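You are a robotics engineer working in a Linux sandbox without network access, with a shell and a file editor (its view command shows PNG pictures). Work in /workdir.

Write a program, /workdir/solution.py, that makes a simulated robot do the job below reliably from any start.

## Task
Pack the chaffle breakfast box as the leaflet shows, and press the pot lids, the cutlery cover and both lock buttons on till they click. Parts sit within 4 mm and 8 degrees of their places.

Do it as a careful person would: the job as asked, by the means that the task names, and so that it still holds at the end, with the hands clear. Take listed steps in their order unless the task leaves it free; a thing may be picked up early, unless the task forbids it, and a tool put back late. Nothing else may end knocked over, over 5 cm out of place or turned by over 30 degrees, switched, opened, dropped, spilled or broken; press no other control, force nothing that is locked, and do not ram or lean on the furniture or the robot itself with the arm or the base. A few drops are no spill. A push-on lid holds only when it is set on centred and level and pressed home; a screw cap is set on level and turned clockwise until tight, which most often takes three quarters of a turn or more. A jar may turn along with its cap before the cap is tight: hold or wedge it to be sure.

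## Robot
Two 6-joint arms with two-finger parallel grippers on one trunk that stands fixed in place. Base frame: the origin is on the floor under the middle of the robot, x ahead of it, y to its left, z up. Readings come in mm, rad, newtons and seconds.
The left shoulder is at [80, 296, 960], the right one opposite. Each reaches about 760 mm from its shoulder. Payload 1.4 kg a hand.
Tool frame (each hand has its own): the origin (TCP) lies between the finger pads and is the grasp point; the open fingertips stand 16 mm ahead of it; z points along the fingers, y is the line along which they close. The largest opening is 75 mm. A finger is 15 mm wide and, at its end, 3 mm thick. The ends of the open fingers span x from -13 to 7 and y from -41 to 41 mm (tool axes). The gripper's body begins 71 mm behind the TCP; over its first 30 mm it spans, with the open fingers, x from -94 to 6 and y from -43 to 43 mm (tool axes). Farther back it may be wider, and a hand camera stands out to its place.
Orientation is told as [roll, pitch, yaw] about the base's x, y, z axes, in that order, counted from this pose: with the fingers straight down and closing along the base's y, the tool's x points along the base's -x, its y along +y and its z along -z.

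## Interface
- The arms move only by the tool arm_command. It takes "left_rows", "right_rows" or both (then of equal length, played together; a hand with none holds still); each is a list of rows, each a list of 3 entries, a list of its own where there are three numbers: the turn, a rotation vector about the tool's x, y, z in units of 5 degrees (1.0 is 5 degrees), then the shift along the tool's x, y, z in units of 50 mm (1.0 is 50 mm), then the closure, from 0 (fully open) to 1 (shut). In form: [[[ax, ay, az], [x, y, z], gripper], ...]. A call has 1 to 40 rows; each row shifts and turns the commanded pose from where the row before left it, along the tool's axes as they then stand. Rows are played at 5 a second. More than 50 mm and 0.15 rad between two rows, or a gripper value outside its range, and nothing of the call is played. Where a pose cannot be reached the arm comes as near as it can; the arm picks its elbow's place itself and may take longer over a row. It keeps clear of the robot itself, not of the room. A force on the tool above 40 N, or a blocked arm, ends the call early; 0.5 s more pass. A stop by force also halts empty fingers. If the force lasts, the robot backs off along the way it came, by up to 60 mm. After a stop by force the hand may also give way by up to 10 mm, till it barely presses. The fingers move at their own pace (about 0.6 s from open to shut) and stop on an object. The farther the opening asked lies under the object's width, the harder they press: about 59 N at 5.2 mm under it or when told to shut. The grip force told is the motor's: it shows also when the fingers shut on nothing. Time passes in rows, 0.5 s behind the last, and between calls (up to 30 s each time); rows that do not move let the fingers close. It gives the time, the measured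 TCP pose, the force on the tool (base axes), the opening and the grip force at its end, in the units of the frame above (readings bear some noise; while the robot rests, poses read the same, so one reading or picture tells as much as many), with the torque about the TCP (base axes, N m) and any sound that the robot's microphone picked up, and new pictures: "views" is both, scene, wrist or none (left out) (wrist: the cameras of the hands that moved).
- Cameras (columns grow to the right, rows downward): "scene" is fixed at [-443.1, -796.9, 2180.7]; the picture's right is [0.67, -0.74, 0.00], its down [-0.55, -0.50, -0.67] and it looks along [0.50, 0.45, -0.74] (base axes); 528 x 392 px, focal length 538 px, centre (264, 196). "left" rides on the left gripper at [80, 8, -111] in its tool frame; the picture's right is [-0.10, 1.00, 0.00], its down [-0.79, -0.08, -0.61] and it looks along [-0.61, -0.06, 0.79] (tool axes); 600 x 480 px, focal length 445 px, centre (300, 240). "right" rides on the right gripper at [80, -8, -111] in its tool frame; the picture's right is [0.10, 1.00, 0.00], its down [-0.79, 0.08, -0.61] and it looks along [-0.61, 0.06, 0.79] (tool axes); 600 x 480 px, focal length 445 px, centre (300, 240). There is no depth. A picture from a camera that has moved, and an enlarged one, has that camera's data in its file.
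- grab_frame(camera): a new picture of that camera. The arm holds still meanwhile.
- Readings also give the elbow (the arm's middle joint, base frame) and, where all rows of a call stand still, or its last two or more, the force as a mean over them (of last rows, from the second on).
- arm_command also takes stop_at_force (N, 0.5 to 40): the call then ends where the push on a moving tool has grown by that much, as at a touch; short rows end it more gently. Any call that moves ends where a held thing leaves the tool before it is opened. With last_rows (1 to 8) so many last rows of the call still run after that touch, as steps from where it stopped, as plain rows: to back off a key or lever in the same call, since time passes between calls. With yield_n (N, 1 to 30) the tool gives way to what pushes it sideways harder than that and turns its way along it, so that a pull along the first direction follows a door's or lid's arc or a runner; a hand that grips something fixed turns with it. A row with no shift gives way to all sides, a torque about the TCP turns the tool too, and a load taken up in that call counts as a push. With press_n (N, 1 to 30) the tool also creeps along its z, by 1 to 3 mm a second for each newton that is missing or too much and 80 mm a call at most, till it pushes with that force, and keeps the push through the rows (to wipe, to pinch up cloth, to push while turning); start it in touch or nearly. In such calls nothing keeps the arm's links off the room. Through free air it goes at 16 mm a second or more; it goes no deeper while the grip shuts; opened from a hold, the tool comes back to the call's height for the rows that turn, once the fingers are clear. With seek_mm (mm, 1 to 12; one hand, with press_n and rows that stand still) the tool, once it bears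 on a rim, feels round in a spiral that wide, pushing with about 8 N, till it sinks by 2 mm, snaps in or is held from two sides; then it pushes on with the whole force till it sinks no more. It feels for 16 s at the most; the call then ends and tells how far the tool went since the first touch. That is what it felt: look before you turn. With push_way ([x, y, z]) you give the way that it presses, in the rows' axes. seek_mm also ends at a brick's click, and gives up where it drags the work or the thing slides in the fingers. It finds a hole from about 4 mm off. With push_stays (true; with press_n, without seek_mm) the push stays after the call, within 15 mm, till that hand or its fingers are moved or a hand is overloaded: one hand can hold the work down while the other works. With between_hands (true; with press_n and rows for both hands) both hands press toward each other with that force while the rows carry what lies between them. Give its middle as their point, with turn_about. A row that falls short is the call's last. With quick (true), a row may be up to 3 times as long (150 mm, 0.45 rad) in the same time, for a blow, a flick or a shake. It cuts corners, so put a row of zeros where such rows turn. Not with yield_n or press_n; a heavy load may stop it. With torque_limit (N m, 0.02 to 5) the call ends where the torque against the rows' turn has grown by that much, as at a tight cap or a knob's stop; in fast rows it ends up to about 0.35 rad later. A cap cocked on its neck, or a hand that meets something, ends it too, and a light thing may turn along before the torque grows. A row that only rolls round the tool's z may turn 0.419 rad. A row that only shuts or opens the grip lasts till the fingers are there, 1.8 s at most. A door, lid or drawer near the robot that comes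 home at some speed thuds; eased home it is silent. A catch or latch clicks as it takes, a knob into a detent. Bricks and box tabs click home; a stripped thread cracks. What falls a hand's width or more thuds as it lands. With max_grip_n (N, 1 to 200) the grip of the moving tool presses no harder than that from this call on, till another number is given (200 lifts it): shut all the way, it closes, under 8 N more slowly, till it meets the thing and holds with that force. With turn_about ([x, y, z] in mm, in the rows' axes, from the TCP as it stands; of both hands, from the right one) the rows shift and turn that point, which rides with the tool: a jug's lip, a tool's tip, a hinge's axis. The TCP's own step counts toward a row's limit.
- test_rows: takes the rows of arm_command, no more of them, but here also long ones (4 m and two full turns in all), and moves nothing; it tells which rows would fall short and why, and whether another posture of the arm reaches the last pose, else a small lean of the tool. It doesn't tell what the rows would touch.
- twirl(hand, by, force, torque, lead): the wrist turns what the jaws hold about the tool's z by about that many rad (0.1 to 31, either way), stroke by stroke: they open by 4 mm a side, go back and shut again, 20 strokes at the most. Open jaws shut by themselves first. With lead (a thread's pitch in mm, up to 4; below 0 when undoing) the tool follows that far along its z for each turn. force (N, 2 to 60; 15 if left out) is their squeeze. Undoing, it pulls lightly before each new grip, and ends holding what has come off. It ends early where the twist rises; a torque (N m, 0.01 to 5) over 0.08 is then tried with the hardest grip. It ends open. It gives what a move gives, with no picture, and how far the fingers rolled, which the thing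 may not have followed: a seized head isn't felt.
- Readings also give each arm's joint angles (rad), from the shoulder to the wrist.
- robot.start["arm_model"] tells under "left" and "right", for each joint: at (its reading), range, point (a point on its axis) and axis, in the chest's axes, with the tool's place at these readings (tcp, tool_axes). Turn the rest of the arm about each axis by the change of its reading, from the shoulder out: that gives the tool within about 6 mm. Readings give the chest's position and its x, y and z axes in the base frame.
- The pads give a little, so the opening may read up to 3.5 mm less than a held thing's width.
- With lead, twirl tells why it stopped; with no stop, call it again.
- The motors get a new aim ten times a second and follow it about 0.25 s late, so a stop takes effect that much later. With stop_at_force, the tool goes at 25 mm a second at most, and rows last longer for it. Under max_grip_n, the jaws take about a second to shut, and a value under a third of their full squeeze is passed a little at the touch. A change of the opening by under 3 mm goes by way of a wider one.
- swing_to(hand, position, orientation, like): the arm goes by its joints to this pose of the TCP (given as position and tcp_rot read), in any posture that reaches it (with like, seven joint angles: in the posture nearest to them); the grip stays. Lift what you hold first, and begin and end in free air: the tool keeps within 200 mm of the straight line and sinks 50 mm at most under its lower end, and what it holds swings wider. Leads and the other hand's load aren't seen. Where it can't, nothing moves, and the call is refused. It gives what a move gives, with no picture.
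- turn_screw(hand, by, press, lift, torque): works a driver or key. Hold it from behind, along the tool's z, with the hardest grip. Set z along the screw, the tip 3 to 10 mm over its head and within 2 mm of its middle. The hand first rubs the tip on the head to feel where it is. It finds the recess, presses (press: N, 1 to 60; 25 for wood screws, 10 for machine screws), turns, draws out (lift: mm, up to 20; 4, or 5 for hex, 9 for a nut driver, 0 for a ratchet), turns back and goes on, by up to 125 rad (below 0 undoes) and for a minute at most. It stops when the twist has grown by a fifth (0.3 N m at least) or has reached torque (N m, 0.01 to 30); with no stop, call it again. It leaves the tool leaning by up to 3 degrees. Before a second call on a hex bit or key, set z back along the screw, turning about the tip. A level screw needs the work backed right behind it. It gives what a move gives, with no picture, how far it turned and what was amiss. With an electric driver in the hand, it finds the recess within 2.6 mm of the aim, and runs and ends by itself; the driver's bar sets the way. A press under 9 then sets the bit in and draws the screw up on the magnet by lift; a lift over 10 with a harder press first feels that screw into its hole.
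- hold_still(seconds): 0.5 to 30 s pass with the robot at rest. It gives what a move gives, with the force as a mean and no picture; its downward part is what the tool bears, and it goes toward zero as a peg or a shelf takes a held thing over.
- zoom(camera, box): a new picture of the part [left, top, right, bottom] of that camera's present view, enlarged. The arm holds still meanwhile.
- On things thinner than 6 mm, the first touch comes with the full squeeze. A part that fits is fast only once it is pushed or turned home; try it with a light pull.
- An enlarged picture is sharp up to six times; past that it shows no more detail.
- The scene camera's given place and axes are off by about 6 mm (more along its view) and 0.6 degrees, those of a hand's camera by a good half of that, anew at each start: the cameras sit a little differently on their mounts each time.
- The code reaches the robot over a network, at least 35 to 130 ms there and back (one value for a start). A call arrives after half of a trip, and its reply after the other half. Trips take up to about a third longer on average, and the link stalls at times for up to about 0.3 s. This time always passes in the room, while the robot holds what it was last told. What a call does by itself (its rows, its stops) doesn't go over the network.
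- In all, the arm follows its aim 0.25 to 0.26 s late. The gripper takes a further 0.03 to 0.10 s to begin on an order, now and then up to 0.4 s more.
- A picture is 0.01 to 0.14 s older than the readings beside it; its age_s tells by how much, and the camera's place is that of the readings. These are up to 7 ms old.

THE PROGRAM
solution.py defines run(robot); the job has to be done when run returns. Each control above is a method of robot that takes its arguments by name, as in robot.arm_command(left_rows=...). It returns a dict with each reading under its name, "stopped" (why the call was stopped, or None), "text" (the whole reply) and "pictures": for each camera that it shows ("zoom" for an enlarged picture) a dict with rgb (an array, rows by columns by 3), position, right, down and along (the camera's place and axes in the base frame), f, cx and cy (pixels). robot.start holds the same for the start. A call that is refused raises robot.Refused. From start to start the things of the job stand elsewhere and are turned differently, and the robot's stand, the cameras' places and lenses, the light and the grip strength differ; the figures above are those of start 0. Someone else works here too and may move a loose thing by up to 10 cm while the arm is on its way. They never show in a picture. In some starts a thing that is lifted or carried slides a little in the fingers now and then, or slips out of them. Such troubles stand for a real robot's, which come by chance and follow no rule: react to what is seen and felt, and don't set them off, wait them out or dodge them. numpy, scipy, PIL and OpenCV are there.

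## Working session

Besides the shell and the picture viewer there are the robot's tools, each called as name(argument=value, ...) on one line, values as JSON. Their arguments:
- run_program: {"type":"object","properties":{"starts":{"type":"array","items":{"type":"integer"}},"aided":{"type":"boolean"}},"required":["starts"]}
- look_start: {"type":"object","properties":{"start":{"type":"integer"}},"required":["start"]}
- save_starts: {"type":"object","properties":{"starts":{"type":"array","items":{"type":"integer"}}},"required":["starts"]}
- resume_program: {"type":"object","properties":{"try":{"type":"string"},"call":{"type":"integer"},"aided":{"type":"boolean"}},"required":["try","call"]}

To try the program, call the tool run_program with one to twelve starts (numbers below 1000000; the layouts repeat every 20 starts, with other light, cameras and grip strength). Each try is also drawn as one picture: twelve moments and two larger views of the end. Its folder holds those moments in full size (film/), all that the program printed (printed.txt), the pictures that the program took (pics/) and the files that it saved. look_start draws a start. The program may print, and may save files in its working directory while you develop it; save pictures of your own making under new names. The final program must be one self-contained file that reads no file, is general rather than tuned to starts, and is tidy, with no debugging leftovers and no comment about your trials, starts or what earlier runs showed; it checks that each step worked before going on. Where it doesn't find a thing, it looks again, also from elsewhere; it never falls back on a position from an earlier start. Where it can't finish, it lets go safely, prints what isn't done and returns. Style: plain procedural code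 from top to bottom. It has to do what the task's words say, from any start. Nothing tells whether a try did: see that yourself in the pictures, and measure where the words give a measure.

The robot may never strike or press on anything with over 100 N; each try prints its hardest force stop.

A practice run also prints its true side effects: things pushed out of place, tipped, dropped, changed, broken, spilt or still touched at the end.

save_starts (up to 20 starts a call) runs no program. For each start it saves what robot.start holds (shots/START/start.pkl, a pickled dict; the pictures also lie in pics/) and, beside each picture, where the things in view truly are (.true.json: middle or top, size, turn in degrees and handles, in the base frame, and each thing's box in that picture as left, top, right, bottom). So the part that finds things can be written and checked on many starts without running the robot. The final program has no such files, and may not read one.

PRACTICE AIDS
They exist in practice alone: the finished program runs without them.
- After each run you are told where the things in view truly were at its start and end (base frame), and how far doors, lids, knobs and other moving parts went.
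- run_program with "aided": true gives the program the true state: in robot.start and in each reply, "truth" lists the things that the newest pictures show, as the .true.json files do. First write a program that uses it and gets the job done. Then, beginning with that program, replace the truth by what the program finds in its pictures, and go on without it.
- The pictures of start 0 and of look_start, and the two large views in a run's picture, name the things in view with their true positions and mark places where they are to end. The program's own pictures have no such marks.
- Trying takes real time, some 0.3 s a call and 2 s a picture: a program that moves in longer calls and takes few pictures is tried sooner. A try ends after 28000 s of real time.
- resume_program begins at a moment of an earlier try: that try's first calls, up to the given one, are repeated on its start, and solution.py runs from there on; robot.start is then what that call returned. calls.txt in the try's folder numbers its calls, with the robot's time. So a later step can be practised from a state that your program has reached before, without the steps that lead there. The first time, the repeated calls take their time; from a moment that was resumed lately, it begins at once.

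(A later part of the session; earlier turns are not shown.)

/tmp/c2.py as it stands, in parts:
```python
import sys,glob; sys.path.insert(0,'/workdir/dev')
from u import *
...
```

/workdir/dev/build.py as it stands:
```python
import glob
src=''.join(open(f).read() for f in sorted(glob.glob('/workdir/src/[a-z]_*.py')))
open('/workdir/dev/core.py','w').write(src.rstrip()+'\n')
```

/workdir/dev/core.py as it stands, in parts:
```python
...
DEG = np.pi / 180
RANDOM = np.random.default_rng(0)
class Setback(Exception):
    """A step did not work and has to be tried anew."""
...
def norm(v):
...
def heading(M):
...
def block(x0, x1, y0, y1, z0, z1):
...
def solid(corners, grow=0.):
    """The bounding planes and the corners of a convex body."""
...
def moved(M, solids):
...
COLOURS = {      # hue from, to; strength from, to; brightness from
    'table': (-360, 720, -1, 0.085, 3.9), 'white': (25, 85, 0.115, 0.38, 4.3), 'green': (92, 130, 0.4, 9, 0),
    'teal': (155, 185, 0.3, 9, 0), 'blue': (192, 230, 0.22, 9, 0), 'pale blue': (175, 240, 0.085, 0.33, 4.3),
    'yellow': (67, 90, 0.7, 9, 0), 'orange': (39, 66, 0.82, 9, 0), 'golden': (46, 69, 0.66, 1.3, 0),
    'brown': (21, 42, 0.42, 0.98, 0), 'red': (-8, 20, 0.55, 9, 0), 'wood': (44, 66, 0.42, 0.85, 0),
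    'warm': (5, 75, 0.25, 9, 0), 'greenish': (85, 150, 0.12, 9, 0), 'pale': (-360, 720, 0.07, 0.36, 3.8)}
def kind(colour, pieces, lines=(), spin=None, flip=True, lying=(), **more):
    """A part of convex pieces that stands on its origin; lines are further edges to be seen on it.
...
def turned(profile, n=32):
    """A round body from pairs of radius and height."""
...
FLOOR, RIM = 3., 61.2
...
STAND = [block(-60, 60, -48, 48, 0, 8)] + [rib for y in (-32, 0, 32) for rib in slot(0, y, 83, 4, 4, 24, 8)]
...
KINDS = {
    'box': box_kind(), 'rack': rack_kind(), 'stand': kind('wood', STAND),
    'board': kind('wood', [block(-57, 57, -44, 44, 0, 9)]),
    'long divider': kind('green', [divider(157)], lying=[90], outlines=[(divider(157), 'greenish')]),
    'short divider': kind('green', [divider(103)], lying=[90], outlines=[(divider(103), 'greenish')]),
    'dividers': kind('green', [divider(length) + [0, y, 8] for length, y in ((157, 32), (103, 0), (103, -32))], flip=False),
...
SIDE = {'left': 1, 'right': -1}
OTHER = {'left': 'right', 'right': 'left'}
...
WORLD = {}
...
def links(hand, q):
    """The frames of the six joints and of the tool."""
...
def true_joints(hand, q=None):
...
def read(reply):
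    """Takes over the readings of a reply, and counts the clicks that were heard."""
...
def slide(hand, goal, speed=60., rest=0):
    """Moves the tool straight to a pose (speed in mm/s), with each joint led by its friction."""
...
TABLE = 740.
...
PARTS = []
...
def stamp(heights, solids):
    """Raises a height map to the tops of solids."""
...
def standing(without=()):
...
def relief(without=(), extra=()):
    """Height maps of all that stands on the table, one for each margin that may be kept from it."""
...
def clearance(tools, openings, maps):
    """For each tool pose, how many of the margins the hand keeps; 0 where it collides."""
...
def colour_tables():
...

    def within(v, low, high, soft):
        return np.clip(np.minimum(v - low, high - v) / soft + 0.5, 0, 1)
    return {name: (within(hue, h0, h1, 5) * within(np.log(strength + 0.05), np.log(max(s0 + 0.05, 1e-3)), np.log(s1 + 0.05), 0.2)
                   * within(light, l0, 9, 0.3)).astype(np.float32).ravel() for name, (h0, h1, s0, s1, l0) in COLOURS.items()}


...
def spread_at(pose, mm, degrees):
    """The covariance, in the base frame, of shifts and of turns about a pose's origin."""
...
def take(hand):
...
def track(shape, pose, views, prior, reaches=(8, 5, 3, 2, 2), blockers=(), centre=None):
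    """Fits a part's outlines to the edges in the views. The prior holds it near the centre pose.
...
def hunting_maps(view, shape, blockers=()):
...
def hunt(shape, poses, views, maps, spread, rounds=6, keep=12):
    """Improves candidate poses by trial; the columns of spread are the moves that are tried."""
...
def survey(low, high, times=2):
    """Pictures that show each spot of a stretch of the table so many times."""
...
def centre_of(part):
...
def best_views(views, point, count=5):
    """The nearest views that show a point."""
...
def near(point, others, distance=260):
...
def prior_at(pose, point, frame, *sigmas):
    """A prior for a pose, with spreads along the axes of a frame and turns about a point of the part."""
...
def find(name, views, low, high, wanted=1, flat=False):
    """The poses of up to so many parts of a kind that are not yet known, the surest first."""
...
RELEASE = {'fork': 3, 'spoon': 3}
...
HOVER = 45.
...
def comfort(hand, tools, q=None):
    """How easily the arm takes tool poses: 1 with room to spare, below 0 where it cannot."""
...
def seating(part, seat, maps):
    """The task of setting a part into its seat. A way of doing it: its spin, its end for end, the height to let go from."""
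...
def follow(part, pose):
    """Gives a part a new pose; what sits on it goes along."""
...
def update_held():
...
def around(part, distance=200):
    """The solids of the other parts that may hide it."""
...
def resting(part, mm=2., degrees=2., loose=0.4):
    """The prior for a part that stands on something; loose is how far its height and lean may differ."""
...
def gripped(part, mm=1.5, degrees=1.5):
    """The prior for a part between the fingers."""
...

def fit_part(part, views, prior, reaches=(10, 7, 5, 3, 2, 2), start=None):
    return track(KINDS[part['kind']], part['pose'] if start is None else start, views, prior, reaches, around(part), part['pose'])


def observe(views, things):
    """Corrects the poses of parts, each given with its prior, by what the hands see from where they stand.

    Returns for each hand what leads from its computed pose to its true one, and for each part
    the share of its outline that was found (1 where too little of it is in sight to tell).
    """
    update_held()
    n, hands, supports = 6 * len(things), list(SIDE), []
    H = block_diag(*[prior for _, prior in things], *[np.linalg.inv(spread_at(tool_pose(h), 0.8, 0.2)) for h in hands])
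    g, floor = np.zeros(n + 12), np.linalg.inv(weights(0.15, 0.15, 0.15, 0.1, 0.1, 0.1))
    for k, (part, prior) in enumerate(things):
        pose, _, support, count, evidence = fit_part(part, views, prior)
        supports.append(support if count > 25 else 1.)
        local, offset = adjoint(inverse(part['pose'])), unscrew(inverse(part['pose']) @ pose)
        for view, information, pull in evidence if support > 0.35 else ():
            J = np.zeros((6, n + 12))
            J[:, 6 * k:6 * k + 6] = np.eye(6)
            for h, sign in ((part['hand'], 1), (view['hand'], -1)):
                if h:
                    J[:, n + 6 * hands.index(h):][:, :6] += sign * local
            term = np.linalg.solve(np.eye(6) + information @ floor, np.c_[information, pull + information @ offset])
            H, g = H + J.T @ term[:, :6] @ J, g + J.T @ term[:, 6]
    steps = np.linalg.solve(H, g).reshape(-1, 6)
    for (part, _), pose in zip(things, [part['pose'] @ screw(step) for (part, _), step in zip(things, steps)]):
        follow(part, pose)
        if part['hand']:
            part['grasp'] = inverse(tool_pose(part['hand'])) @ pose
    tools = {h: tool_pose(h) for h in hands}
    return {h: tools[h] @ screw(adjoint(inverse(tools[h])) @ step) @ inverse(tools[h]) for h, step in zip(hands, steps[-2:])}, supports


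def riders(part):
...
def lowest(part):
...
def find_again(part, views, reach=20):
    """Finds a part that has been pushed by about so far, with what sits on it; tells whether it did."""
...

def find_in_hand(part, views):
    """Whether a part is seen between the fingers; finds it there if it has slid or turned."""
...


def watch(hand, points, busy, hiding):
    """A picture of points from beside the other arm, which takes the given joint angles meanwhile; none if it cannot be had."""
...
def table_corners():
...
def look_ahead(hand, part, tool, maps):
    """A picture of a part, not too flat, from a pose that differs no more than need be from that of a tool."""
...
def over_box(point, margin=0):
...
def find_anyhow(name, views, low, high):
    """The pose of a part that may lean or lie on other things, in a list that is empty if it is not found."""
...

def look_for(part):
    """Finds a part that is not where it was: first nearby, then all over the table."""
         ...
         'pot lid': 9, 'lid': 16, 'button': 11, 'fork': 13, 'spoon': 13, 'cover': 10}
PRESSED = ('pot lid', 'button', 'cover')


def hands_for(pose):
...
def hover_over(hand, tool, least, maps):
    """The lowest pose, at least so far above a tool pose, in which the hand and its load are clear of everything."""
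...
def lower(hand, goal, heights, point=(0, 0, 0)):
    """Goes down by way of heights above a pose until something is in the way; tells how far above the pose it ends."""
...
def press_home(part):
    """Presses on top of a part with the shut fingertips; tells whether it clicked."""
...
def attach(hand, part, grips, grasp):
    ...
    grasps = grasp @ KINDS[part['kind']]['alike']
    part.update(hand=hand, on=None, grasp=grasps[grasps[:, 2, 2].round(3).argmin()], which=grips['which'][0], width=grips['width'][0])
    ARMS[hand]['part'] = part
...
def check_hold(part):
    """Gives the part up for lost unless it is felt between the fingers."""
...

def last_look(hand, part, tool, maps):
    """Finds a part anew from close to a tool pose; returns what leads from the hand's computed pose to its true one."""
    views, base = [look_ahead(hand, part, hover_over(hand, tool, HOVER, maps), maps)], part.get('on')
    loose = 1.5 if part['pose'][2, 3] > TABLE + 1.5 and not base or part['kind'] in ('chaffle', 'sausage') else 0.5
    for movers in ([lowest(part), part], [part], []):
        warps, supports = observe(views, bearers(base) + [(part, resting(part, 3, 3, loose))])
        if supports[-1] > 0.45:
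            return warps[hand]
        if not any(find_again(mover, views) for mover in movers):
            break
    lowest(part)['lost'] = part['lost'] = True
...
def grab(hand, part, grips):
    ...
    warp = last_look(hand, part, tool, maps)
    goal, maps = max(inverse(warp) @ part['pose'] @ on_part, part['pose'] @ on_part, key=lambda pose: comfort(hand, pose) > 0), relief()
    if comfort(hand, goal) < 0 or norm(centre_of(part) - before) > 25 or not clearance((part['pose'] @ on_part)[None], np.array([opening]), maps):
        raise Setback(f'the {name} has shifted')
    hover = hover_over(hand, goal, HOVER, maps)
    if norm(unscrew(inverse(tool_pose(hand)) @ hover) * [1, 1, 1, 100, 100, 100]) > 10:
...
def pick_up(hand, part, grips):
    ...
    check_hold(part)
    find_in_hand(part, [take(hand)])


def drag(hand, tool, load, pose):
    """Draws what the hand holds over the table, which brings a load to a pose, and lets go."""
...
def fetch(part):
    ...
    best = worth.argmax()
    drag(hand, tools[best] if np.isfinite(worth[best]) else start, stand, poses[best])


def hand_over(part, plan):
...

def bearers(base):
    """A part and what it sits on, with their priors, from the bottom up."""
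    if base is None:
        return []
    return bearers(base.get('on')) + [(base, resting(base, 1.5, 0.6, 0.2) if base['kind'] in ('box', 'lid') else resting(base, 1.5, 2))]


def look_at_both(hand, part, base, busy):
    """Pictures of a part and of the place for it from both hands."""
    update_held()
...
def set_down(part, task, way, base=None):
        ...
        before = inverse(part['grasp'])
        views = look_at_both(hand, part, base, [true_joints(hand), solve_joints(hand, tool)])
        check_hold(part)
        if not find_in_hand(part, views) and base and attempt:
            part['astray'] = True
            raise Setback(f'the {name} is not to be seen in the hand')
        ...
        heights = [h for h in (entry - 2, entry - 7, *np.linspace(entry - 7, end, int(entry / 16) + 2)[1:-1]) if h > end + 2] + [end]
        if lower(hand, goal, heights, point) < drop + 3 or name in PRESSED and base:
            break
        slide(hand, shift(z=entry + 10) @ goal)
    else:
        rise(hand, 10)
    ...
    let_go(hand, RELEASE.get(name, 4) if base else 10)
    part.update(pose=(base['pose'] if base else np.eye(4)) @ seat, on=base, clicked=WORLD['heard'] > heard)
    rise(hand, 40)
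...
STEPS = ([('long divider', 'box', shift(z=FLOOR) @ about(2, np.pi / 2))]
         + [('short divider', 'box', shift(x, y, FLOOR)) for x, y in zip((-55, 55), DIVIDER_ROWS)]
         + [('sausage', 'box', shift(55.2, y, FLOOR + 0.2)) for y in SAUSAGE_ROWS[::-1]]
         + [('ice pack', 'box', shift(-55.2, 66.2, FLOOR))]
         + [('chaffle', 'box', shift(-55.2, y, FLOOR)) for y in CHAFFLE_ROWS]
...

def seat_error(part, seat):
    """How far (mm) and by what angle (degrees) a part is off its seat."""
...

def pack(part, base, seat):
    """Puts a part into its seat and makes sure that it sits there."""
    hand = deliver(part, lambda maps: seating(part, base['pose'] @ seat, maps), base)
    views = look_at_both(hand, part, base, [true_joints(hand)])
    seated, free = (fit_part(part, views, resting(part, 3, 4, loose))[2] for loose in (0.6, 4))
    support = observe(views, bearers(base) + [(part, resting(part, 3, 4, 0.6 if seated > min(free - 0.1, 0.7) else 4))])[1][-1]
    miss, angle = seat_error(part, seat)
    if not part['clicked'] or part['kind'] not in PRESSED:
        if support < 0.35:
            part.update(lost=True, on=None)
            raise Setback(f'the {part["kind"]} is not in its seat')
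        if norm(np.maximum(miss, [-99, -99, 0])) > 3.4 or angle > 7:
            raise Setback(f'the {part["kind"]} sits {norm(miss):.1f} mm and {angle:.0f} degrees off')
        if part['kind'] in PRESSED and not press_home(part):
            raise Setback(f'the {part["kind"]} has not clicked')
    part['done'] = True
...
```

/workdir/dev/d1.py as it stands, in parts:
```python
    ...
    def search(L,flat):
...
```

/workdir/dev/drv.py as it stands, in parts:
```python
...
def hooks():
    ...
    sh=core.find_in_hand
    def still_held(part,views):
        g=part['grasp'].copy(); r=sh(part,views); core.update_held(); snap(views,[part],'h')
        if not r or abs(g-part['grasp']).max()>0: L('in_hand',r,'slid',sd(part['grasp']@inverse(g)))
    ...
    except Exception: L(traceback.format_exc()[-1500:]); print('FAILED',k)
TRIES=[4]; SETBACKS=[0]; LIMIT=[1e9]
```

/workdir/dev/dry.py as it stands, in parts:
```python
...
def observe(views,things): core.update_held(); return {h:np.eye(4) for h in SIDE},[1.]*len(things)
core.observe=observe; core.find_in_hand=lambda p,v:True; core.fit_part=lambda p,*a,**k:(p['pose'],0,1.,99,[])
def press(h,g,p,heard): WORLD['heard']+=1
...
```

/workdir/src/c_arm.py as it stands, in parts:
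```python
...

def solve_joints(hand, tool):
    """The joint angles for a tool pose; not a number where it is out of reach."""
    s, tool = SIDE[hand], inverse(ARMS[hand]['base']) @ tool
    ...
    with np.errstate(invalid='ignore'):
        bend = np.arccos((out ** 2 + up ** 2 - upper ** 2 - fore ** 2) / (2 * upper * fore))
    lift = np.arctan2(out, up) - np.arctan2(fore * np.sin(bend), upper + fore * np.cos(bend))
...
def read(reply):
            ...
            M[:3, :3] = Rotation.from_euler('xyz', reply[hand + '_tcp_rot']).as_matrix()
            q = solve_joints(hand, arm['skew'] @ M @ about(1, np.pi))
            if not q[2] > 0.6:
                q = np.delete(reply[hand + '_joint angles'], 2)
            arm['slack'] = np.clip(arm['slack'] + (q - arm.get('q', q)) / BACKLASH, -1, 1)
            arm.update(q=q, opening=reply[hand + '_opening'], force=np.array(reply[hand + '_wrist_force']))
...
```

View /tmp/m.png

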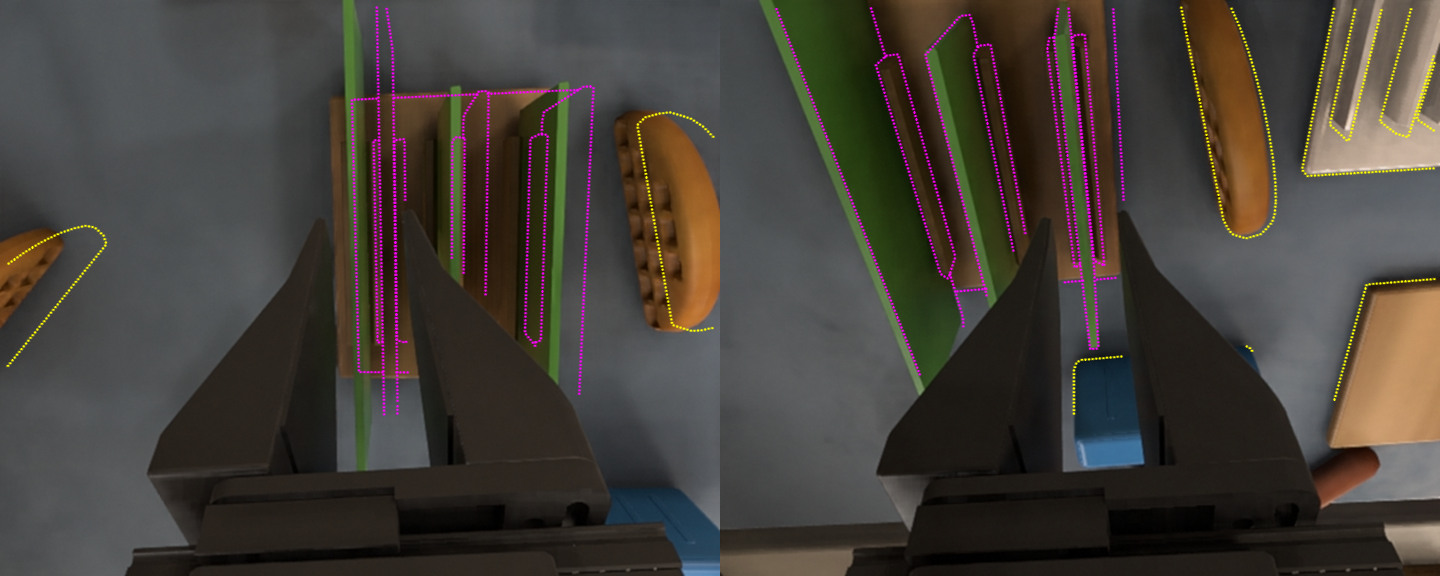

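```bash
cd /workdir; cat dev/ed.py
cat > /tmp/e1.py <<'E'
import sys; sys.path.insert(0,'/workdir/dev')
from ed import *
sub('c_arm','''def solve_joints(hand, tool):
    """The joint angles for a tool pose; not a number where it is out of reach."""''','''def solve_joints(hand, tool, straightest=np.inf):
    """The joint angles for a tool pose; not a number where it is out of reach, unless the elbow's cosine is capped."""''')
sub('c_arm','''np.arccos((out ** 2 + up ** 2 - upper ** 2 - fore ** 2) / (2 * upper * fore))''','''np.arccos(np.minimum((out ** 2 + up ** 2 - upper ** 2 - fore ** 2) / (2 * upper * fore), straightest))''')
sub('c_arm','''M @ about(1, np.pi))
            if not q[2] > 0.6:
                q = np.delete(reply[hand + '_joint angles'], 2)
''','''M @ about(1, np.pi), 0.9999)
''')
sub('b_models',"'wood': (44, 66, 0.42, 0.85, 0)","'wood': (40, 78, 0.3, 0.8, 0)")
sub('b_models',"'stand': kind('wood', STAND)","'stand': kind('wood', STAND, outlines=[(STAND[0], 'wood')])")
sub('e_vision','''    return {name: (within(hue, h0, h1, 5) * within(np.log(strength + 0.05), np.log(max(s0 + 0.05, 1e-3)), np.log(s1 + 0.05), 0.2)
                   * within(light, l0, 9, 0.3)).astype(np.float32).ravel() for name, (h0, h1, s0, s1, l0) in COLOURS.items()}
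''','''    tables = {name: within(hue, h0, h1, 5) * within(np.log(strength + 0.05), np.log(max(s0 + 0.05, 1e-3)), np.log(s1 + 0.05), 0.2)
              * within(light, l0, 9, 0.3) for name, (h0, h1, s0, s1, l0) in COLOURS.items()}
    for name in ('white', 'pale', 'table'):
        tables[name][(light > 5.4) & (strength < 0.3)] = name != 'table'
    return {name: table.astype(np.float32).ravel() for name, table in tables.items()}
''')
put('i_observing','fit_part','''def fit_part(part, views, prior, reaches=(10, 7, 5, 3, 2, 2), start=None):
    return track(KINDS[part['kind']], part['pose'] if start is None else start, views, prior, reaches, around(part), part['pose'])


def fit_widely(part, views, prior, pose):
    """Fits a part that is expected at a pose, from several starts if the first fit is poor."""
    shape, others = KINDS[part['kind']], around(part)
    best = first = track(shape, pose, views, prior, (10, 7, 5, 3, 2, 2), others)
    middle = apply(pose, [shape['middle']])[0]
    for x, y, yaw in np.array([(1, 0, 0), (-1, 0, 0), (0, 1, 0), (0, -1, 0), (0, 0, 1), (0, 0, -1)]) * [4, 4, 0.06]:
        if best[2] > 0.6 or first[3] <= 25:
            break
        fit = track(shape, shift(*middle + [x, y, 0]) @ about(2, yaw) @ shift(*-middle) @ pose, views, prior, (13, 9, 6, 4, 2, 2), others, pose)
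        if fit[2] > max(best[2], first[2] + 0.15, 0.5) and fit[3] > 0.6 * first[3]:
            best = fit
    return best
''')
put('i_observing','observe','''def observe(views, things):
    """Corrects the poses of parts by what the hands see from where they stand.

    Each part comes with its prior, which holds it to the one before it if it sits on that.
    Returns for each hand what leads from its computed pose to its true one, and for each part
    the share of its outline that was found (1 where too little of it is in sight to tell).
    """
    update_held()
    n, hands, supports, move = 6 * len(things), list(SIDE), [], np.eye(4)
    H = block_diag(np.zeros((n, n)), *[np.linalg.inv(spread_at(tool_pose(h), 0.8, 0.2)) for h in hands])
    g, floor = np.zeros(n + 12), np.linalg.inv(weights(0.15, 0.15, 0.15, 0.1, 0.1, 0.1))
    for k, (part, prior) in enumerate(things):
        local, own, borne = adjoint(inverse(part['pose'])), np.eye(6, n + 12, 6 * k), k > 0 and part.get('on') is things[k - 1][0]
        J = own - local @ adjoint(part['on']['pose']) @ np.eye(6, n + 12, 6 * k - 6) if borne else own
        H, move = H + J.T @ prior @ J, move if borne else np.eye(4)
        pose, _, support, count, evidence = fit_widely(part, views, prior, move @ part['pose'])
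        supports.append(support if count > 25 else 1.)
        if support > 0.35:
            move, offset = pose @ inverse(part['pose']), unscrew(inverse(part['pose']) @ pose)
            for view, information, pull in evidence:
                J = own + sum(sign * local @ np.eye(6, n + 12, n + 6 * hands.index(h)) for h, sign in ((part['hand'], 1), (view['hand'], -1)) if h)
                term = np.linalg.solve(np.eye(6) + information @ floor, np.c_[information, pull + information @ offset])
                H, g = H + J.T @ term[:, :6] @ J, g + J.T @ term[:, 6]
    steps = np.linalg.solve(H, g).reshape(-1, 6)
    for (part, _), pose in zip(things, [part['pose'] @ screw(step) for (part, _), step in zip(things, steps)]):
        follow(part, pose)
        if part['hand']:
            part['grasp'] = inverse(tool_pose(part['hand'])) @ pose
    tools = {h: tool_pose(h) for h in hands}
    return {h: tools[h] @ screw(adjoint(inverse(tools[h])) @ step) @ inverse(tools[h]) for h, step in zip(hands, steps[-2:])}, supports
''')
put('j_handling','bearers','''def bearers(base):
    """A part and what it sits on, with their priors, from the bottom up; one that has been packed starts from its seat."""
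    if base is None:
        return []
    if base.get('done'):
        follow(base, base['on']['pose'] @ base['seat'])
    spreads = {'box': (1.5, 0.6, 0.2), 'lid': (0.7, 0.4, 0.3)}.get(base['kind'], (1.5, 2))
    return bearers(base.get('on')) + [(base, resting(base, *spreads))]
''')
E
python3 /tmp/e1.py && python3 dev/build.py && cd /tmp && python3 c2.py | cut -c1-90 | egrep "board|rack|stand|table|cheese" && python3 p3.py | grep -v None
```

```text
import re
def sub(f,a,b,n=1):
    p='/workdir/src/'+f+('' if f.endswith('.py') else '.py'); s=open(p).read()
    assert s.count(a)>=1,(f,a[:60]); assert n==0 or s.count(a)==n,(f,a[:60],s.count(a))
    open(p,'w').write(s.replace(a,b))
def put(f,name,text):
    """replace a top-level function (text may hold several, or be empty)"""
    p='/workdir/src/'+f+('' if f.endswith('.py') else '.py'); s=open(p).read()
    m=re.search(r'^def %s\(.*?(?=^\S|\Z)'%name,s,re.S|re.M) if False else re.search(r'^def %s\([^\n]*\n(?:(?:[ \t][^\n]*)?\n)*'%name,s+'\n',re.M)
    assert m,(f,name)
    tail=s[m.end():]; new=s[:m.start()]+(text.strip('\n')+'\n\n\n' if text.strip() else '')+tail
    open(p,'w').write(new.rstrip('\n')+'\n')
board          100  97 100 100 100 100  91 100 100 100 100 100 100 100  98 100  94   - | c
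cheese pot      87  82  90  86  85  91  88  94  89  86  88  87  92  87  93  92  91  82 | c
rack            97 100 100 100  98 100 100 100  99 100 100 100 100 100  99  99  80 100 | c
stand           89  91  97  84  93  93  87  88  98  91  91  91  94  93  86  88  94  95 | c
table           98  99 100  99 100  99  99 100 100  99 100  99 100  99  99  99  98  97 | c
16
18 rack [372. 151.] (array([372., 151.]), -85, np.float64(0.66), False)
18 rack [336. 148.] (array([355., 150.]), -86, np.float64(0.47), False)
18 rack [ 399. -434.] (array([ 407., -434.]), 162, np.float64(0.2), False)
18 rack [ 411. -398.] (array([ 426., -397.]), -1, np.float64(0.25), False)
18 rack [408. 151.] (array([387., 153.]), 95, np.float64(0.49), False)
18 rack [501. -35.] (array([507., -29.]), -1, np.float64(0.3), False)
18 rack [ 510. -152.] (array([ 514., -162.]), -94, np.float64(0.32), False)
18 board [393. 310.] (array([394., 312.]), -72, np.float64(0.66), False)
18 board [405. 274.] (array([395., 312.]), -72, np.float64(0.71), False)
18 board [381. 346.] (array([394., 311.]), 108, np.float64(0.63), False)
18 board [357. 301.] (array([394., 310.]), -72, np.float64(0.64), False)
18 board [429. 319.] (array([394., 312.]), 108, np.float64(0.7), False)
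16
15 rack [394. 196.] (array([392., 196.]), 91, np.float64(0.74), False)
15 rack [499.   1.] (array([499.,  -0.]), -179, np.float64(0.44), False)
15 rack [358. 196.] (array([373., 195.]), 90, np.float64(0.47), False)
15 rack [430. 196.] (array([420., 196.]), -90, np.float64(0.49), False)
15 rack [ 424. -338.] (array([ 412., -330.]), 178, np.float64(0.18), False)
15 rack [ 412. -293.] (array([ 406., -295.]), -170, np.float64(0.21), False)
15 board [385. 397.] (array([386., 397.]), -83, np.float64(0.65), False)
15 board [394. 361.] (array([386., 397.]), -83, np.float64(0.64), False)
15 board [376. 433.] (array([397., 429.]), 7, np.float64(0.21), False)
15 board [538. 220.] (array([543., 218.]), 75, np.float64(0.33), True)
15 board [781. -32.] (array([787., -42.]), -39, np.float64(0.22), False)
15 board [421. 406.] (array([399., 388.]), 71, np.float64(0.23), False)
```

```bash
cd /workdir; cat src/d_space.py
```

```text
# ---------------------------------------------------------------- free space

TABLE = 740.
ORIGIN = np.array([100., -1000.])
MAP_SIZE = (900, 1800)
MARGINS = (1, 2, 4, 7, 12)
PARTS = []


def cells(points):
    ij = (points[..., :2] - ORIGIN).astype(np.int32)
    return np.clip(ij[..., 0], 0, MAP_SIZE[0] - 1), np.clip(ij[..., 1], 0, MAP_SIZE[1] - 1)


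def stamp(heights, solids):
    """Raises a height map to the tops of solids."""
    for planes, corners in solids:
        i, j = cells(np.array([corners.min(0) - 10, corners.max(0) + 10]))
        x, y = np.ogrid[i[0]:i[1] + 1, j[0]:j[1] + 1]
        a, b, c, d = planes.T[:, :, None, None].astype(np.float32)
        c = np.where(abs(c) < 1e-4, np.float32(1e-4), c)
        z = -(a * (x + ORIGIN[0] + 0.5).astype(np.float32) + (b * (y + ORIGIN[1] + 0.5) + d).astype(np.float32)) / c
        up = c[:, 0, 0] > 0
        top = z[up].min(0)
        window = heights[i[0]:i[1] + 1, j[0]:j[1] + 1]
        np.maximum(window, np.where(top > z[~up].max(0), top, 0), out=window)


def standing(without=()):
    return [p for p in PARTS if p['pose'] is not None and not p['hand'] and not any(p is w for w in without)]


def relief(without=(), extra=()):
    """Height maps of all that stands on the table, one for each margin that may be kept from it."""
    things = np.zeros(MAP_SIZE, np.float32)
    for part in standing(without):
        stamp(things, moved(part['pose'], KINDS[part['kind']]['solids']))
    stamp(things, extra)
    return [cv2.dilate(np.maximum(things + 0.5 * m, WORLD['fixtures']), np.ones((2 * m + 1, 2 * m + 1), np.uint8))
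            for m in MARGINS]


def finger_cloud():
    """Points on both shut fingers, and the side that each belongs to."""
    points = []
    for z in np.r_[16:-20:-4, -20:-72:-6]:
        x0, x1, thick = (np.interp(-z, -FINGER[:, 0], FINGER[:, k]) for k in (1, 2, 3))
        xs = np.linspace(x0, x1, 4 if z == 16 else 3)
        points += [(x, s * y, z, s) for s in (1, -1) for x in xs for y in (0, thick)]
    return np.array(points)


def block_cloud(corners, spacing):
    low, high = corners.min(0), corners.max(0)
    points = np.array(list(itertools.product(*(np.linspace(a, b, int((b - a) / spacing) + 2) for a, b in zip(low, high)))))
    return points[((points == low) | (points == high)).sum(1) > 1]


FINGER_CLOUD = finger_cloud()
BODY_CLOUD = np.vstack([block_cloud(corners, 16) for corners in BODY + CAMERA])


def fingers(opening):
    return FINGER_CLOUD[:, :3] + FINGER_CLOUD[:, 3:] * [0, opening / 2, 0]


def over_cells(tools, points, openings=0.):
    """For points that ride with tools, their heights and their cells in the flattened map. A fourth column tells the finger."""
    rows = np.concatenate([tools[:, :3, :3], tools[:, :3, 1:2] * np.reshape(openings, (-1, 1, 1)) / 2, tools[:, :3, 3:]], -1)
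    rows[:, :2, 4] -= ORIGIN
    columns = np.c_[points, np.zeros((len(points), 4 - points.shape[1])), np.ones(len(points))].astype(np.float32)
    x, y, z = (rows[:, k].astype(np.float32) @ columns.T for k in range(3))
    return z, x.astype(np.int32) * MAP_SIZE[1] + y.astype(np.int32)


def above(tools, points, heights):
    z, cell = over_cells(tools, points)
    return (z - heights.take(cell, mode='clip')).min(1)


def clearance(tools, openings, maps):
    """For each tool pose, how many of the margins the hand keeps; 0 where it collides."""
    level = np.zeros(len(tools), int)
    for first in range(0, len(tools), 1000):
        some = np.arange(first, min(first + 1000, len(tools)))
        z, cell = over_cells(tools[some], FINGER_CLOUD, openings[some])
        for heights in maps:
            free = (z > heights.take(cell, mode='clip')).all(1)
            if heights is maps[0]:
                free[free] = above(tools[some[free]], BODY_CLOUD, maps[3]) > 4
            some, z, cell = some[free], z[free], cell[free]
            level[some] += 1
    return level


ARM_BALLS = np.array([(1, 0, 0, z, 48) for z in (0, 90, 180, 264)] + [(2, x, 0, 57, 52) for x in (60, 120, 185, 252)]
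                     + [(3, 60, 0, -72, 44), (4, 0, 0, 0, 42),
                        (6, -44, 0, -125, 36), (6, -44, 30, -78, 52), (6, -44, -30, -78, 52),
                        (6, -22, 25, -30, 36), (6, -22, -25, -30, 36), (6, 0, 25, 0, 22), (6, 0, -25, 0, 22),
                        (6, 86, 0, -120, 26), (6, 35, 0, -120, 26)], float)


def balls(hand, q):
    F = links(hand, q)
    return np.stack([apply(F[int(b[0])], [b[1:4]])[..., 0, :] for b in ARM_BALLS], -2)


def body_gap(hand, q):
    """How far the hand is from where it would meet its own upper arm, the arms' plate or the trunk."""
    centres = balls(hand, q)[..., 9:, :]
    along = apply(inverse(links(hand, q)[1]), centres)
    gaps = [norm(along - np.clip(along, 0, [0, 0, 264])) - 50,
            norm(np.maximum(centres[..., ::2] - [150, 890], 0)) - 8,
            norm(np.maximum(abs(centres[..., :2]) - [90, 130], 0))]
    return (np.min(gaps, 0) - ARM_BALLS[9:, 4]).min(-1)


def carried(hand):
    """The corners of the part in the hand, in the tool frame."""
    part = ARMS[hand]['part']
    return apply(part['grasp'], KINDS[part['kind']]['cloud']) if part else np.zeros((0, 3))


def arm_gap(hand, q, other_q=None):
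    """The distance between the arms, with what they hold, for each set of joint angles."""
    clouds = []
    for h, angles in ((hand, q), (OTHER[hand], true_joints(OTHER[hand]) if other_q is None else other_q)):
        load = carried(h)
        load = load[::len(load) // 24 + 1]
        clouds.append((np.concatenate([balls(h, angles), apply(links(h, angles)[6], load)], -2),
                       np.r_[ARM_BALLS[:, 4], np.full(len(load), 15.)]))
    (a, ra), (b, rb) = clouds
    return (norm(a[..., :, None, :] - b[..., None, :, :]) - ra[:, None] - rb).min((-1, -2))


def headroom(hand, q, maps):
    """How far the arm and its load stay above the things on the table."""
    cloud = np.vstack([BODY_CLOUD, fingers(ARMS[hand]['opening']), carried(hand)])
    wrist = balls(hand, q)[:, 6:10] - [0, 0, 40]
    return np.minimum(above(links(hand, q)[6], cloud, maps[-1]), (wrist[..., 2] - maps[-1][cells(wrist)]).min(1))


def raised(hand, q, height):
    """Joint angles with the tool lifted, and drawn back where it would be out of reach."""
    tool = links(hand, q)[6]
    inward = unit(shoulder(hand)[:2] - tool[:2, 3])
    for back in (0, 10, 25, 50, 90):
        new = solve_joints(hand, shift(*(inward * back), height) @ tool)
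        new[3] = min(new[3], HIGH[3] - 0.02 + ARMS[hand]['errors'][9])
        if joint_room(hand, new) > 0:
            return new
    return q


def home(hand):
    s = SIDE[hand]
    return solve_joints(hand, shift(290, 440 * s, 950) @ about(2, 0.55 * s) @ about(1, np.pi - 0.1))


def route(hand, goal, maps):
    """A way for the joints that passes over everything, or None. An open pot is kept level."""
    start, part = true_joints(hand), ARMS[hand]['part']
    full = bool(part) and KINDS[part['kind']].get('full', False)

    def gaps(q):
        lean = np.arccos(np.clip((links(hand, q)[6] @ part['grasp'])[:, 2, 2], -1, 1)).max() / DEG if full else 0
        return np.array([headroom(hand, q, maps).min(), arm_gap(hand, q).min(), body_gap(hand, q).min(), 12 - lean])
    least = np.minimum([10, 25, 0, 0], gaps(np.array([start, goal])) - [1, 4, 1, 3])
    ways = [[start, goal]]
    for height in (25, 55, 90, 140):
        a, b = raised(hand, start, height), raised(hand, goal, height)
        ways += [[start, b, goal], [start, a, goal], [start, a, b, goal]]
    a, b = solve_joints(hand, links(hand, np.array([start, goal]))[6] @ shift(z=-70))
    ways += [way for way in ([start, b, goal], [start, a, goal], [start, a, b, goal]) if joint_room(hand, np.array(way[1:-1])).min() > 0]
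    back = start + (home(hand) - start) * [1, 0, 0, 0, 0, 0]
    ways += [[start, via, raised(hand, goal, 70), goal] for via in (back, (start + home(hand)) / 2)]
    ways += [[start, raised(hand, start, 70), home(hand), raised(hand, goal, 70), goal]]
    for direct, way in itertools.product((True, False) if full else (False, True), ways):
        if direct:
            tools = links(hand, way)[6]
            way = np.vstack([start] + [straight(hand, a, b)[1:] for a, b in zip(tools, tools[1:])])
            if joint_room(hand, way[1:]).min() < -0.01 or abs(np.diff(way, axis=0)).max() > 1:
                continue
        if (gaps(in_rows(hand, way, 0.3)) >= least).all():
            return list(way)
    return None


def travel(hand, goal, maps=None, rest=0):
    """Brings an arm to true joint angles through free air; the other arm makes way if need be."""
    maps, other, loaded = maps or relief(), OTHER[hand], bool(ARMS[hand]['part'])
    may_yield = norm(true_joints(other) - home(other)) > 0.1 and norm(goal - home(hand)) > 0 and not ARMS[other]['part']
    way = None if may_yield and arm_gap(hand, goal) < 30 else route(hand, goal, maps)
    if way is None and may_yield:
        travel(other, home(other), maps)
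        way = route(hand, goal, maps)
    if way is None:
        raise Setback(f'no free way for the {hand} arm')
    way = [ARMS[hand]['aim']] + [read_joints(hand, q) + ARMS[hand]['sag'] for q in way[1:]]
    send(hand, in_rows(hand, np.clip(way, LOW - [0, 0, 0.06, 0, 0, 0], HIGH), 0.7 if loaded else 1., loaded), rest)
```

```bash
cd /workdir; cat > /tmp/e2.py <<'E'
import sys; sys.path.insert(0,'/workdir/dev')
from ed import *
put('i_observing','fit_widely','''def fit_widely(part, views, prior, pose):
    """Fits a part that is expected at a pose, from several starts if the first fit is poor."""
    shape, others = KINDS[part['kind']], around(part)
    best = first = track(shape, pose, views, prior, (10, 7, 5, 3, 2, 2), others)
    for move in np.kron(np.eye(6)[[1, 0, 5]], [[1], [-1]]) * [3 + 0.06 * shape['size'][0], 4, 0, 0, 0, 0.06]:
        if best[2] > 0.68 or first[3] <= 25:
            break
        fit = track(shape, pose @ screw(move), views, prior, (13, 9, 6, 4, 2, 2), others, pose)
        if fit[2] > max(best[2], first[2] + 0.12, 0.5) and fit[3] > 0.6 * first[3]:
            best = fit
    return best
''')
put('i_observing','find_in_hand','''def find_in_hand(part, views, enough=0.7):
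    """Whether a part is seen between the fingers; finds it there if it has slid or turned."""
    update_held()
    shape, tool = KINDS[part['kind']], tool_pose(part['hand'])
    loose = prior_at(part['pose'], inverse(part['grasp'])[:3, 3], tool, 12, 1.2, 12, 2, 20, 2)
    unmoved, best = fit_part(part, views, gripped(part)), fit_part(part, views, loose, (16, 12, 8, 5, 3, 2, 2))
    if max(unmoved[2], best[2]) < enough:
        moves = RANDOM.normal(size=(1200, 6)) * [9, 0.5, 9, 0.02, 0.3, 0.02] * RANDOM.choice([0.4, 1, 2], (1200, 1))
        starts, spread = tool @ screw(moves) @ part['grasp'], adjoint(inverse(part['grasp'])) * [4, 0.5, 4, 0.02, 0.1, 0.02]
        hunted = hunt(shape, starts, views, [hunting_maps(view, shape) for view in views], spread)[0]
        for start in [*hunted[:9:3], *starts[abs(moves[:, 4]) < 0.25][:10 * len(views)]]:
            best = max(best, fit_part(part, views, loose, (16, 12, 8, 5, 3, 2, 2), start), key=lambda fit: fit[2] * min(fit[3], 40))
            if best[2] > enough + 0.05:
                break
    if best[2] > max(unmoved[2] + (0.04 if len(views) > 1 else 0.2), 0.48):
        part['grasp'] = inverse(tool) @ best[0]
    return max(unmoved[2], best[2]) > 0.48
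''')
put('i_observing','look_for','''def surroundings(part):
    return [np.clip(centre_of(part)[:2] + way, *table_corners()) for way in (-140, 140)]


def look_for_bearer(part):
    """Finds a part that bears others, and tells of those whether they are still on it."""
    for _ in range(3):
        views = best_views(survey(*surroundings(part), 3), centre_of(part), 4)
        if views and (find_again(part, views, 15) or find_again(part, views, 70) or fit_part(part, views, resting(part))[2] > 0.5):
            for rider in [rider for rider in riders(part) if not rider.get('done')]:
                rider['lost'] = observe(views, bearers(part) + [(rider, resting(rider, 3, 3, 1))])[1][-1] < 0.55
            return
    if part['kind'] != 'stand':
        raise Setback(f'the {part["kind"]} is not to be seen')


def look_for(part):
    """Finds a part that is not where it was: first nearby, then all over the table."""
    name, stretches = part['kind'], [(*table_corners(), 2)] * 2
    if name in ('box', 'stand') or riders(part):
        return look_for_bearer(part)
    for low, high, times in stretches if part['pose'] is None else [(*surroundings(part), 3)] + stretches:
        part['pose'], views = None, survey(low, high, times)
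        found = [pose for pose in find(name, views, low - 40, high + 40) if not over_box(pose[:3, 3])]
        for pose in found or find_anyhow(name, views, low - 40, high + 40):
            part.update(pose=pose, found=True)
            stands = [p for p in near(centre_of(part), standing(), 70) if p['kind'] == 'stand' and 'divider' in name and pose[2, 2] > 0.9]
            part['on'] = WORLD['box'] if over_box(centre_of(part)) else stands[0] if stands else None
            return None
    raise Setback(f'the {name} is not to be seen')
''')
import re
s=open('/workdir/src/j_handling.py').read(); m=re.search(r'^def bearers.*?\n\n\n',s,re.S|re.M); open('/workdir/src/j_handling.py','w').write(s.replace(m.group(0),''))
sub('i_observing','def fit_part(',m.group(0)+'def fit_part(')
put('j_handling','last_look','''def last_look(hand, part, tool, maps):
    """Finds a part anew from close to a tool pose; returns what leads from the hand's computed pose to its true one."""
    views, base = [look_ahead(hand, part, hover_over(hand, tool, HOVER, maps), maps)], part.get('on')
    loose = 1.5 if part['pose'][2, 3] > TABLE + 1.5 and not base or part['kind'] in ('chaffle', 'sausage') else 0.5
    warps, supports = observe(views, bearers(base) + [(part, resting(part, 3, 3, loose))])
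    if supports[-1] < (0.55 if 'divider' in part['kind'] else 0.42):
        lowest(part)['lost'] = part['lost'] = True
        raise Setback(f'the {part["kind"]} is not where it was')
    return warps[hand]
''')
sub('j_handling','''    goal, maps = max(inverse(warp) @ part['pose'] @ on_part, part['pose'] @ on_part, key=lambda pose: comfort(hand, pose) > 0), relief()
    if comfort(hand, goal) < 0 or norm(centre_of(part) - before) > 25 or not clearance((part['pose'] @ on_part)[None], np.array([opening]), maps):
        raise Setback(f'the {name} has shifted')
''','''    nudges, maps = on_part @ shift(*NUDGES.T * (1 if KINDS[name]['size'][2] > 40 else 0.3)), relief()
    serves = (comfort(hand, inverse(warp) @ part['pose'] @ nudges) > 0) & (clearance(part['pose'] @ nudges, np.full(len(nudges), opening), maps) > 0)
    if not serves.any() or norm(centre_of(part) - before) > 25:
        raise Setback(f'the {name} has shifted')
    on_part = nudges[serves.argmax()]
    goal = inverse(warp) @ part['pose'] @ on_part
''')
sub('j_handling',"PRESSED = ('pot lid', 'button', 'cover')\n","PRESSED = ('pot lid', 'button', 'cover')\nNUDGES = np.array(sorted(itertools.product(range(-4, 5), (-1.5, 0, 1.5), range(-5, 3)), key=lambda v: norm(np.multiply(v, [1, 2, 1]))))\n")
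sub('j_handling','''    drag(hand, tools[best] if np.isfinite(worth[best]) else start, stand, poses[best])
''','''    drag(hand, tools[best] if np.isfinite(worth[best]) else start, stand, poses[best])
    look_for(stand)
''')
put('j_handling','look_at_both','''def look_at_both(hand, part, busy):
    """Pictures of a part from both hands; if it is held, also of where it will be at the given joint angles."""
    update_held()
    cloud = KINDS[part['kind']]['cloud']
    cloud = cloud[::len(cloud) // 20 + 1]
    spots = np.vstack([apply(links(hand, q)[6] @ part['grasp'], cloud) for q in busy] if part['hand'] else [apply(part['pose'], cloud)])
    return watch(OTHER[hand], spots + [0, 0, 1], busy, around(part)) + [take(hand)]
''')
sub('j_handling','''        views = look_at_both(hand, part, base, [true_joints(hand), solve_joints(hand, tool)])
        check_hold(part)
        if not find_in_hand(part, views) and base and attempt:
''','''        both = base or attempt or not part['seen']
        views = look_at_both(hand, part, [true_joints(hand), solve_joints(hand, tool)]) if both else [take(hand)]
        check_hold(part)
        part['seen'] = find_in_hand(part, views, 0.85 if attempt else 0.7)
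        if not part['seen'] and base and attempt:
''')
sub('j_handling','''        if lower(hand, goal, heights, point) < drop + 3 or name in PRESSED and base:
            break
        slide(hand, shift(z=entry + 10) @ goal)
''','''        left = lower(hand, goal, heights, point)
        if left < (drop + 3 if base else 7) or name in PRESSED and base:
            break
        slide(hand, shift(z=max(entry, left) + 10) @ goal)
        if attempt and not base and part['seen']:
            stamp(WORLD['fixtures'], moved(pose, [solid(block(-25, 25, -25, 25, 0, left))]))
            raise Setback(f'something is in the way of the {name}')
''')
sub('j_handling','''@ seat, on=base, clicked=WORLD['heard'] > heard)''','''@ seat, on=base, seat=seat, clicked=WORLD['heard'] > heard)''')
sub('j_handling','''    find_in_hand(part, [take(hand)])
''','''    part['seen'] = find_in_hand(part, [take(hand)])
''')
sub('j_handling',"which=grips['which'][0], width=grips['width'][0])","which=grips['which'][0], width=grips['width'][0], seen=False)")
put('k_job','seat_error','''def seat_error(part, pose):
    """How far (mm) and by what angle (degrees) a part is off its seat; of cutlery, the roll is not judged."""
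    shape = KINDS[part['kind']]
    turns = unscrew(inverse(pose) @ part['pose'] @ shape['alike'])[:, 3:] * [part['kind'] not in RELEASE, 1, 1]
    return centre_of(part) - apply(pose, [shape['middle']])[0], norm(turns).min() / DEG


def in_seat(part, pose):
    miss, angle = seat_error(part, pose)
    return norm(np.maximum(miss, [-99, -99, 0])) < 3.4 and angle < 7


def check_seat(hand, part, seat):
    """Looks from both hands whether a part that has just been let go sits as it should."""
    views = look_at_both(hand, part, [true_joints(hand)])
    seated, free = (fit_widely(part, views, resting(part, 3, 4, loose), part['pose'])[2] for loose in (0.6, 4))
    prior = resting(part, 3, 4, 0.6 if seated > min(free - 0.1, 0.7) else 4)
    if observe(views, bearers(part['on']) + [(part, prior)])[1][-1] < 0.35:
        part.update(lost=True, on=None)
        raise Setback(f'the {part["kind"]} is not in its seat')
    if not in_seat(part, part['on']['pose'] @ seat):
        raise Setback(f'the {part["kind"]} sits askew')
''')
put('k_job','pack','''def pack(part, base, seat):
    """Puts a part into its seat, unless it has just been found there, and presses it home if it is to click."""
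    name = part['kind']
    if part.pop('found', False) and not part['hand'] and in_seat(part, base['pose'] @ seat):
        part.update(on=base, seat=seat)
    else:
        hand = deliver(part, lambda maps: seating(part, base['pose'] @ seat, maps), base)
        if name not in PRESSED or not part['clicked']:
            check_seat(hand, part, seat)
    if name in PRESSED and not part.get('clicked') and not press_home(part):
        part['presses'] = part.get('presses', 0) + 1
        if part['presses'] < 2 or seat_error(part, base['pose'] @ seat)[0][2] > 1:
            raise Setback(f'the {name} has not clicked')
    part['done'] = True
''')
sub('k_job',"tries=8","tries=10")
s=open('/workdir/dev/drv.py').read()
s=s.replace("def still_held(part,views):","def still_held(part,views,*a):").replace("r=sh(part,views)","r=sh(part,views,*a)").replace("TRIES=[4]","TRIES=[6]")
open('/workdir/dev/drv.py','w').write(s)
s=open('/workdir/dev/dry.py').read()
s=s.replace("core.find_in_hand=lambda p,v:True;","core.find_in_hand=lambda p,v,*a:True; core.look_for_bearer=lambda p:None; core.fit_widely=lambda p,*a,**k:(p['pose'],0,1.,99,[]);")
open('/workdir/dev/dry.py','w').write(s)
E
python3 /tmp/e2.py && python3 dev/build.py && python3 -m pyflakes dev/core.py 2>&1 | head; cat > /tmp/t1.py <<'E'
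import sys,glob; sys.path.insert(0,'/workdir/dev')
from u import *
import drv
# stand refinding in 021_start14 views 55..69
drv.restore(glob.glob('/workdir/ck/14_128.4.ck')[0]); E=entries('/workdir/runs/021_start14')
st=[p for p in PARTS if p['kind']=='stand'][0]; WORLD['box']['pose']=shift(426,-25,740)@about(2,heading(WORLD['box']['pose']))
PARTS[:]=[p for p in PARTS if p['kind'] in('box','stand','ice pack') or 'divider' in p['kind']]
follow(st,shift(646,222,740)@about(2,-126*DEG)); p0=[p['pose'].copy() for p in PARTS]; out=[]
for a in (55,60,65):
    for p,q in zip(PARTS,p0): p['pose']=q.copy()
    V=[view_of(e) for e in E[a:a+5]]; core.survey=lambda *x:V; t=time.process_time(); look_for(st)
    print([(centre_of(p).round(),round(heading(p['pose'])/DEG),p.get('lost')) for p in [st]+riders(st)],time.process_time()-t, fit_part(st,V,resting(st))[2:4])
    out+=crops(V,centre_of(st),100,[(KINDS[p['kind']],p['pose']) for p in [st]+riders(st)],n=2,size=400)
cv2.imwrite('/tmp/m.png',np.vstack([np.hstack(out[:3]),np.hstack(out[3:])])[...,::-1])
# fork seat in 021_start15
drv.restore(glob.glob('/workdir/ck/15_338.0.ck')[0]); E=entries('/workdir/runs/021_start15')
lid,f=[[p for p in PARTS if p['kind']==k][0] for k in('lid','fork')]; lid['seat']=inverse(WORLD['box']['pose'])@lid['pose']; print(drv.sd(lid['seat'])); lid['seat']=shift(z=RIM)@about(2,np.pi*(lid['seat'][0,0]<0))
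bearers(lid); f.update(on=lid,pose=lid['pose']@STEPS[17][2]); V=[view_of(E[n]) for n in (65,66)]
print(observe(V,bearers(lid)+[(f,resting(f,3,4,.6))])[1],seat_error(f,lid['pose']@STEPS[17][2]),drv.sd(inverse(WORLD['box']['pose'])@lid['pose']))
E
python3 /tmp/t1.py
```

```text
python3.13: No module named pyflakes
[(array([647., 215., 752.]), -126, None), (array([665., 200., 773.]), -126, np.False_), (array([643., 218., 772.]), -126, np.False_), (array([619., 237., 774.]), -126, np.False_)] 4.858669276 (np.float64(0.626828840353365), 224)
[(array([646., 215., 752.]), -126, None), (array([665., 200., 773.]), -126, np.False_), (array([640., 219., 773.]), -126, np.False_), (array([618., 236., 774.]), -126, np.False_)] 3.7687687479999994 (np.float64(0.7802593473649584), 235)
[(array([646., 216., 752.]), -126, None), (array([664., 200., 773.]), -127, np.False_), (array([639., 219., 773.]), -127, np.False_), (array([618., 237., 774.]), -127, np.False_)] 4.111364882 (np.float64(0.6668185692868009), 209)
[ 0.4  0.3 60.8 -0.1  0.1  0.2]
[np.float64(0.9638157895227012), np.float64(0.7891388023604307), np.float64(0.882320308364901)] (array([-1.4 , -1.39,  0.81]), np.float64(0.13916286495796293)) [ 0.3 -0.7 61.  -0.1 -0.1 -0.2]
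```

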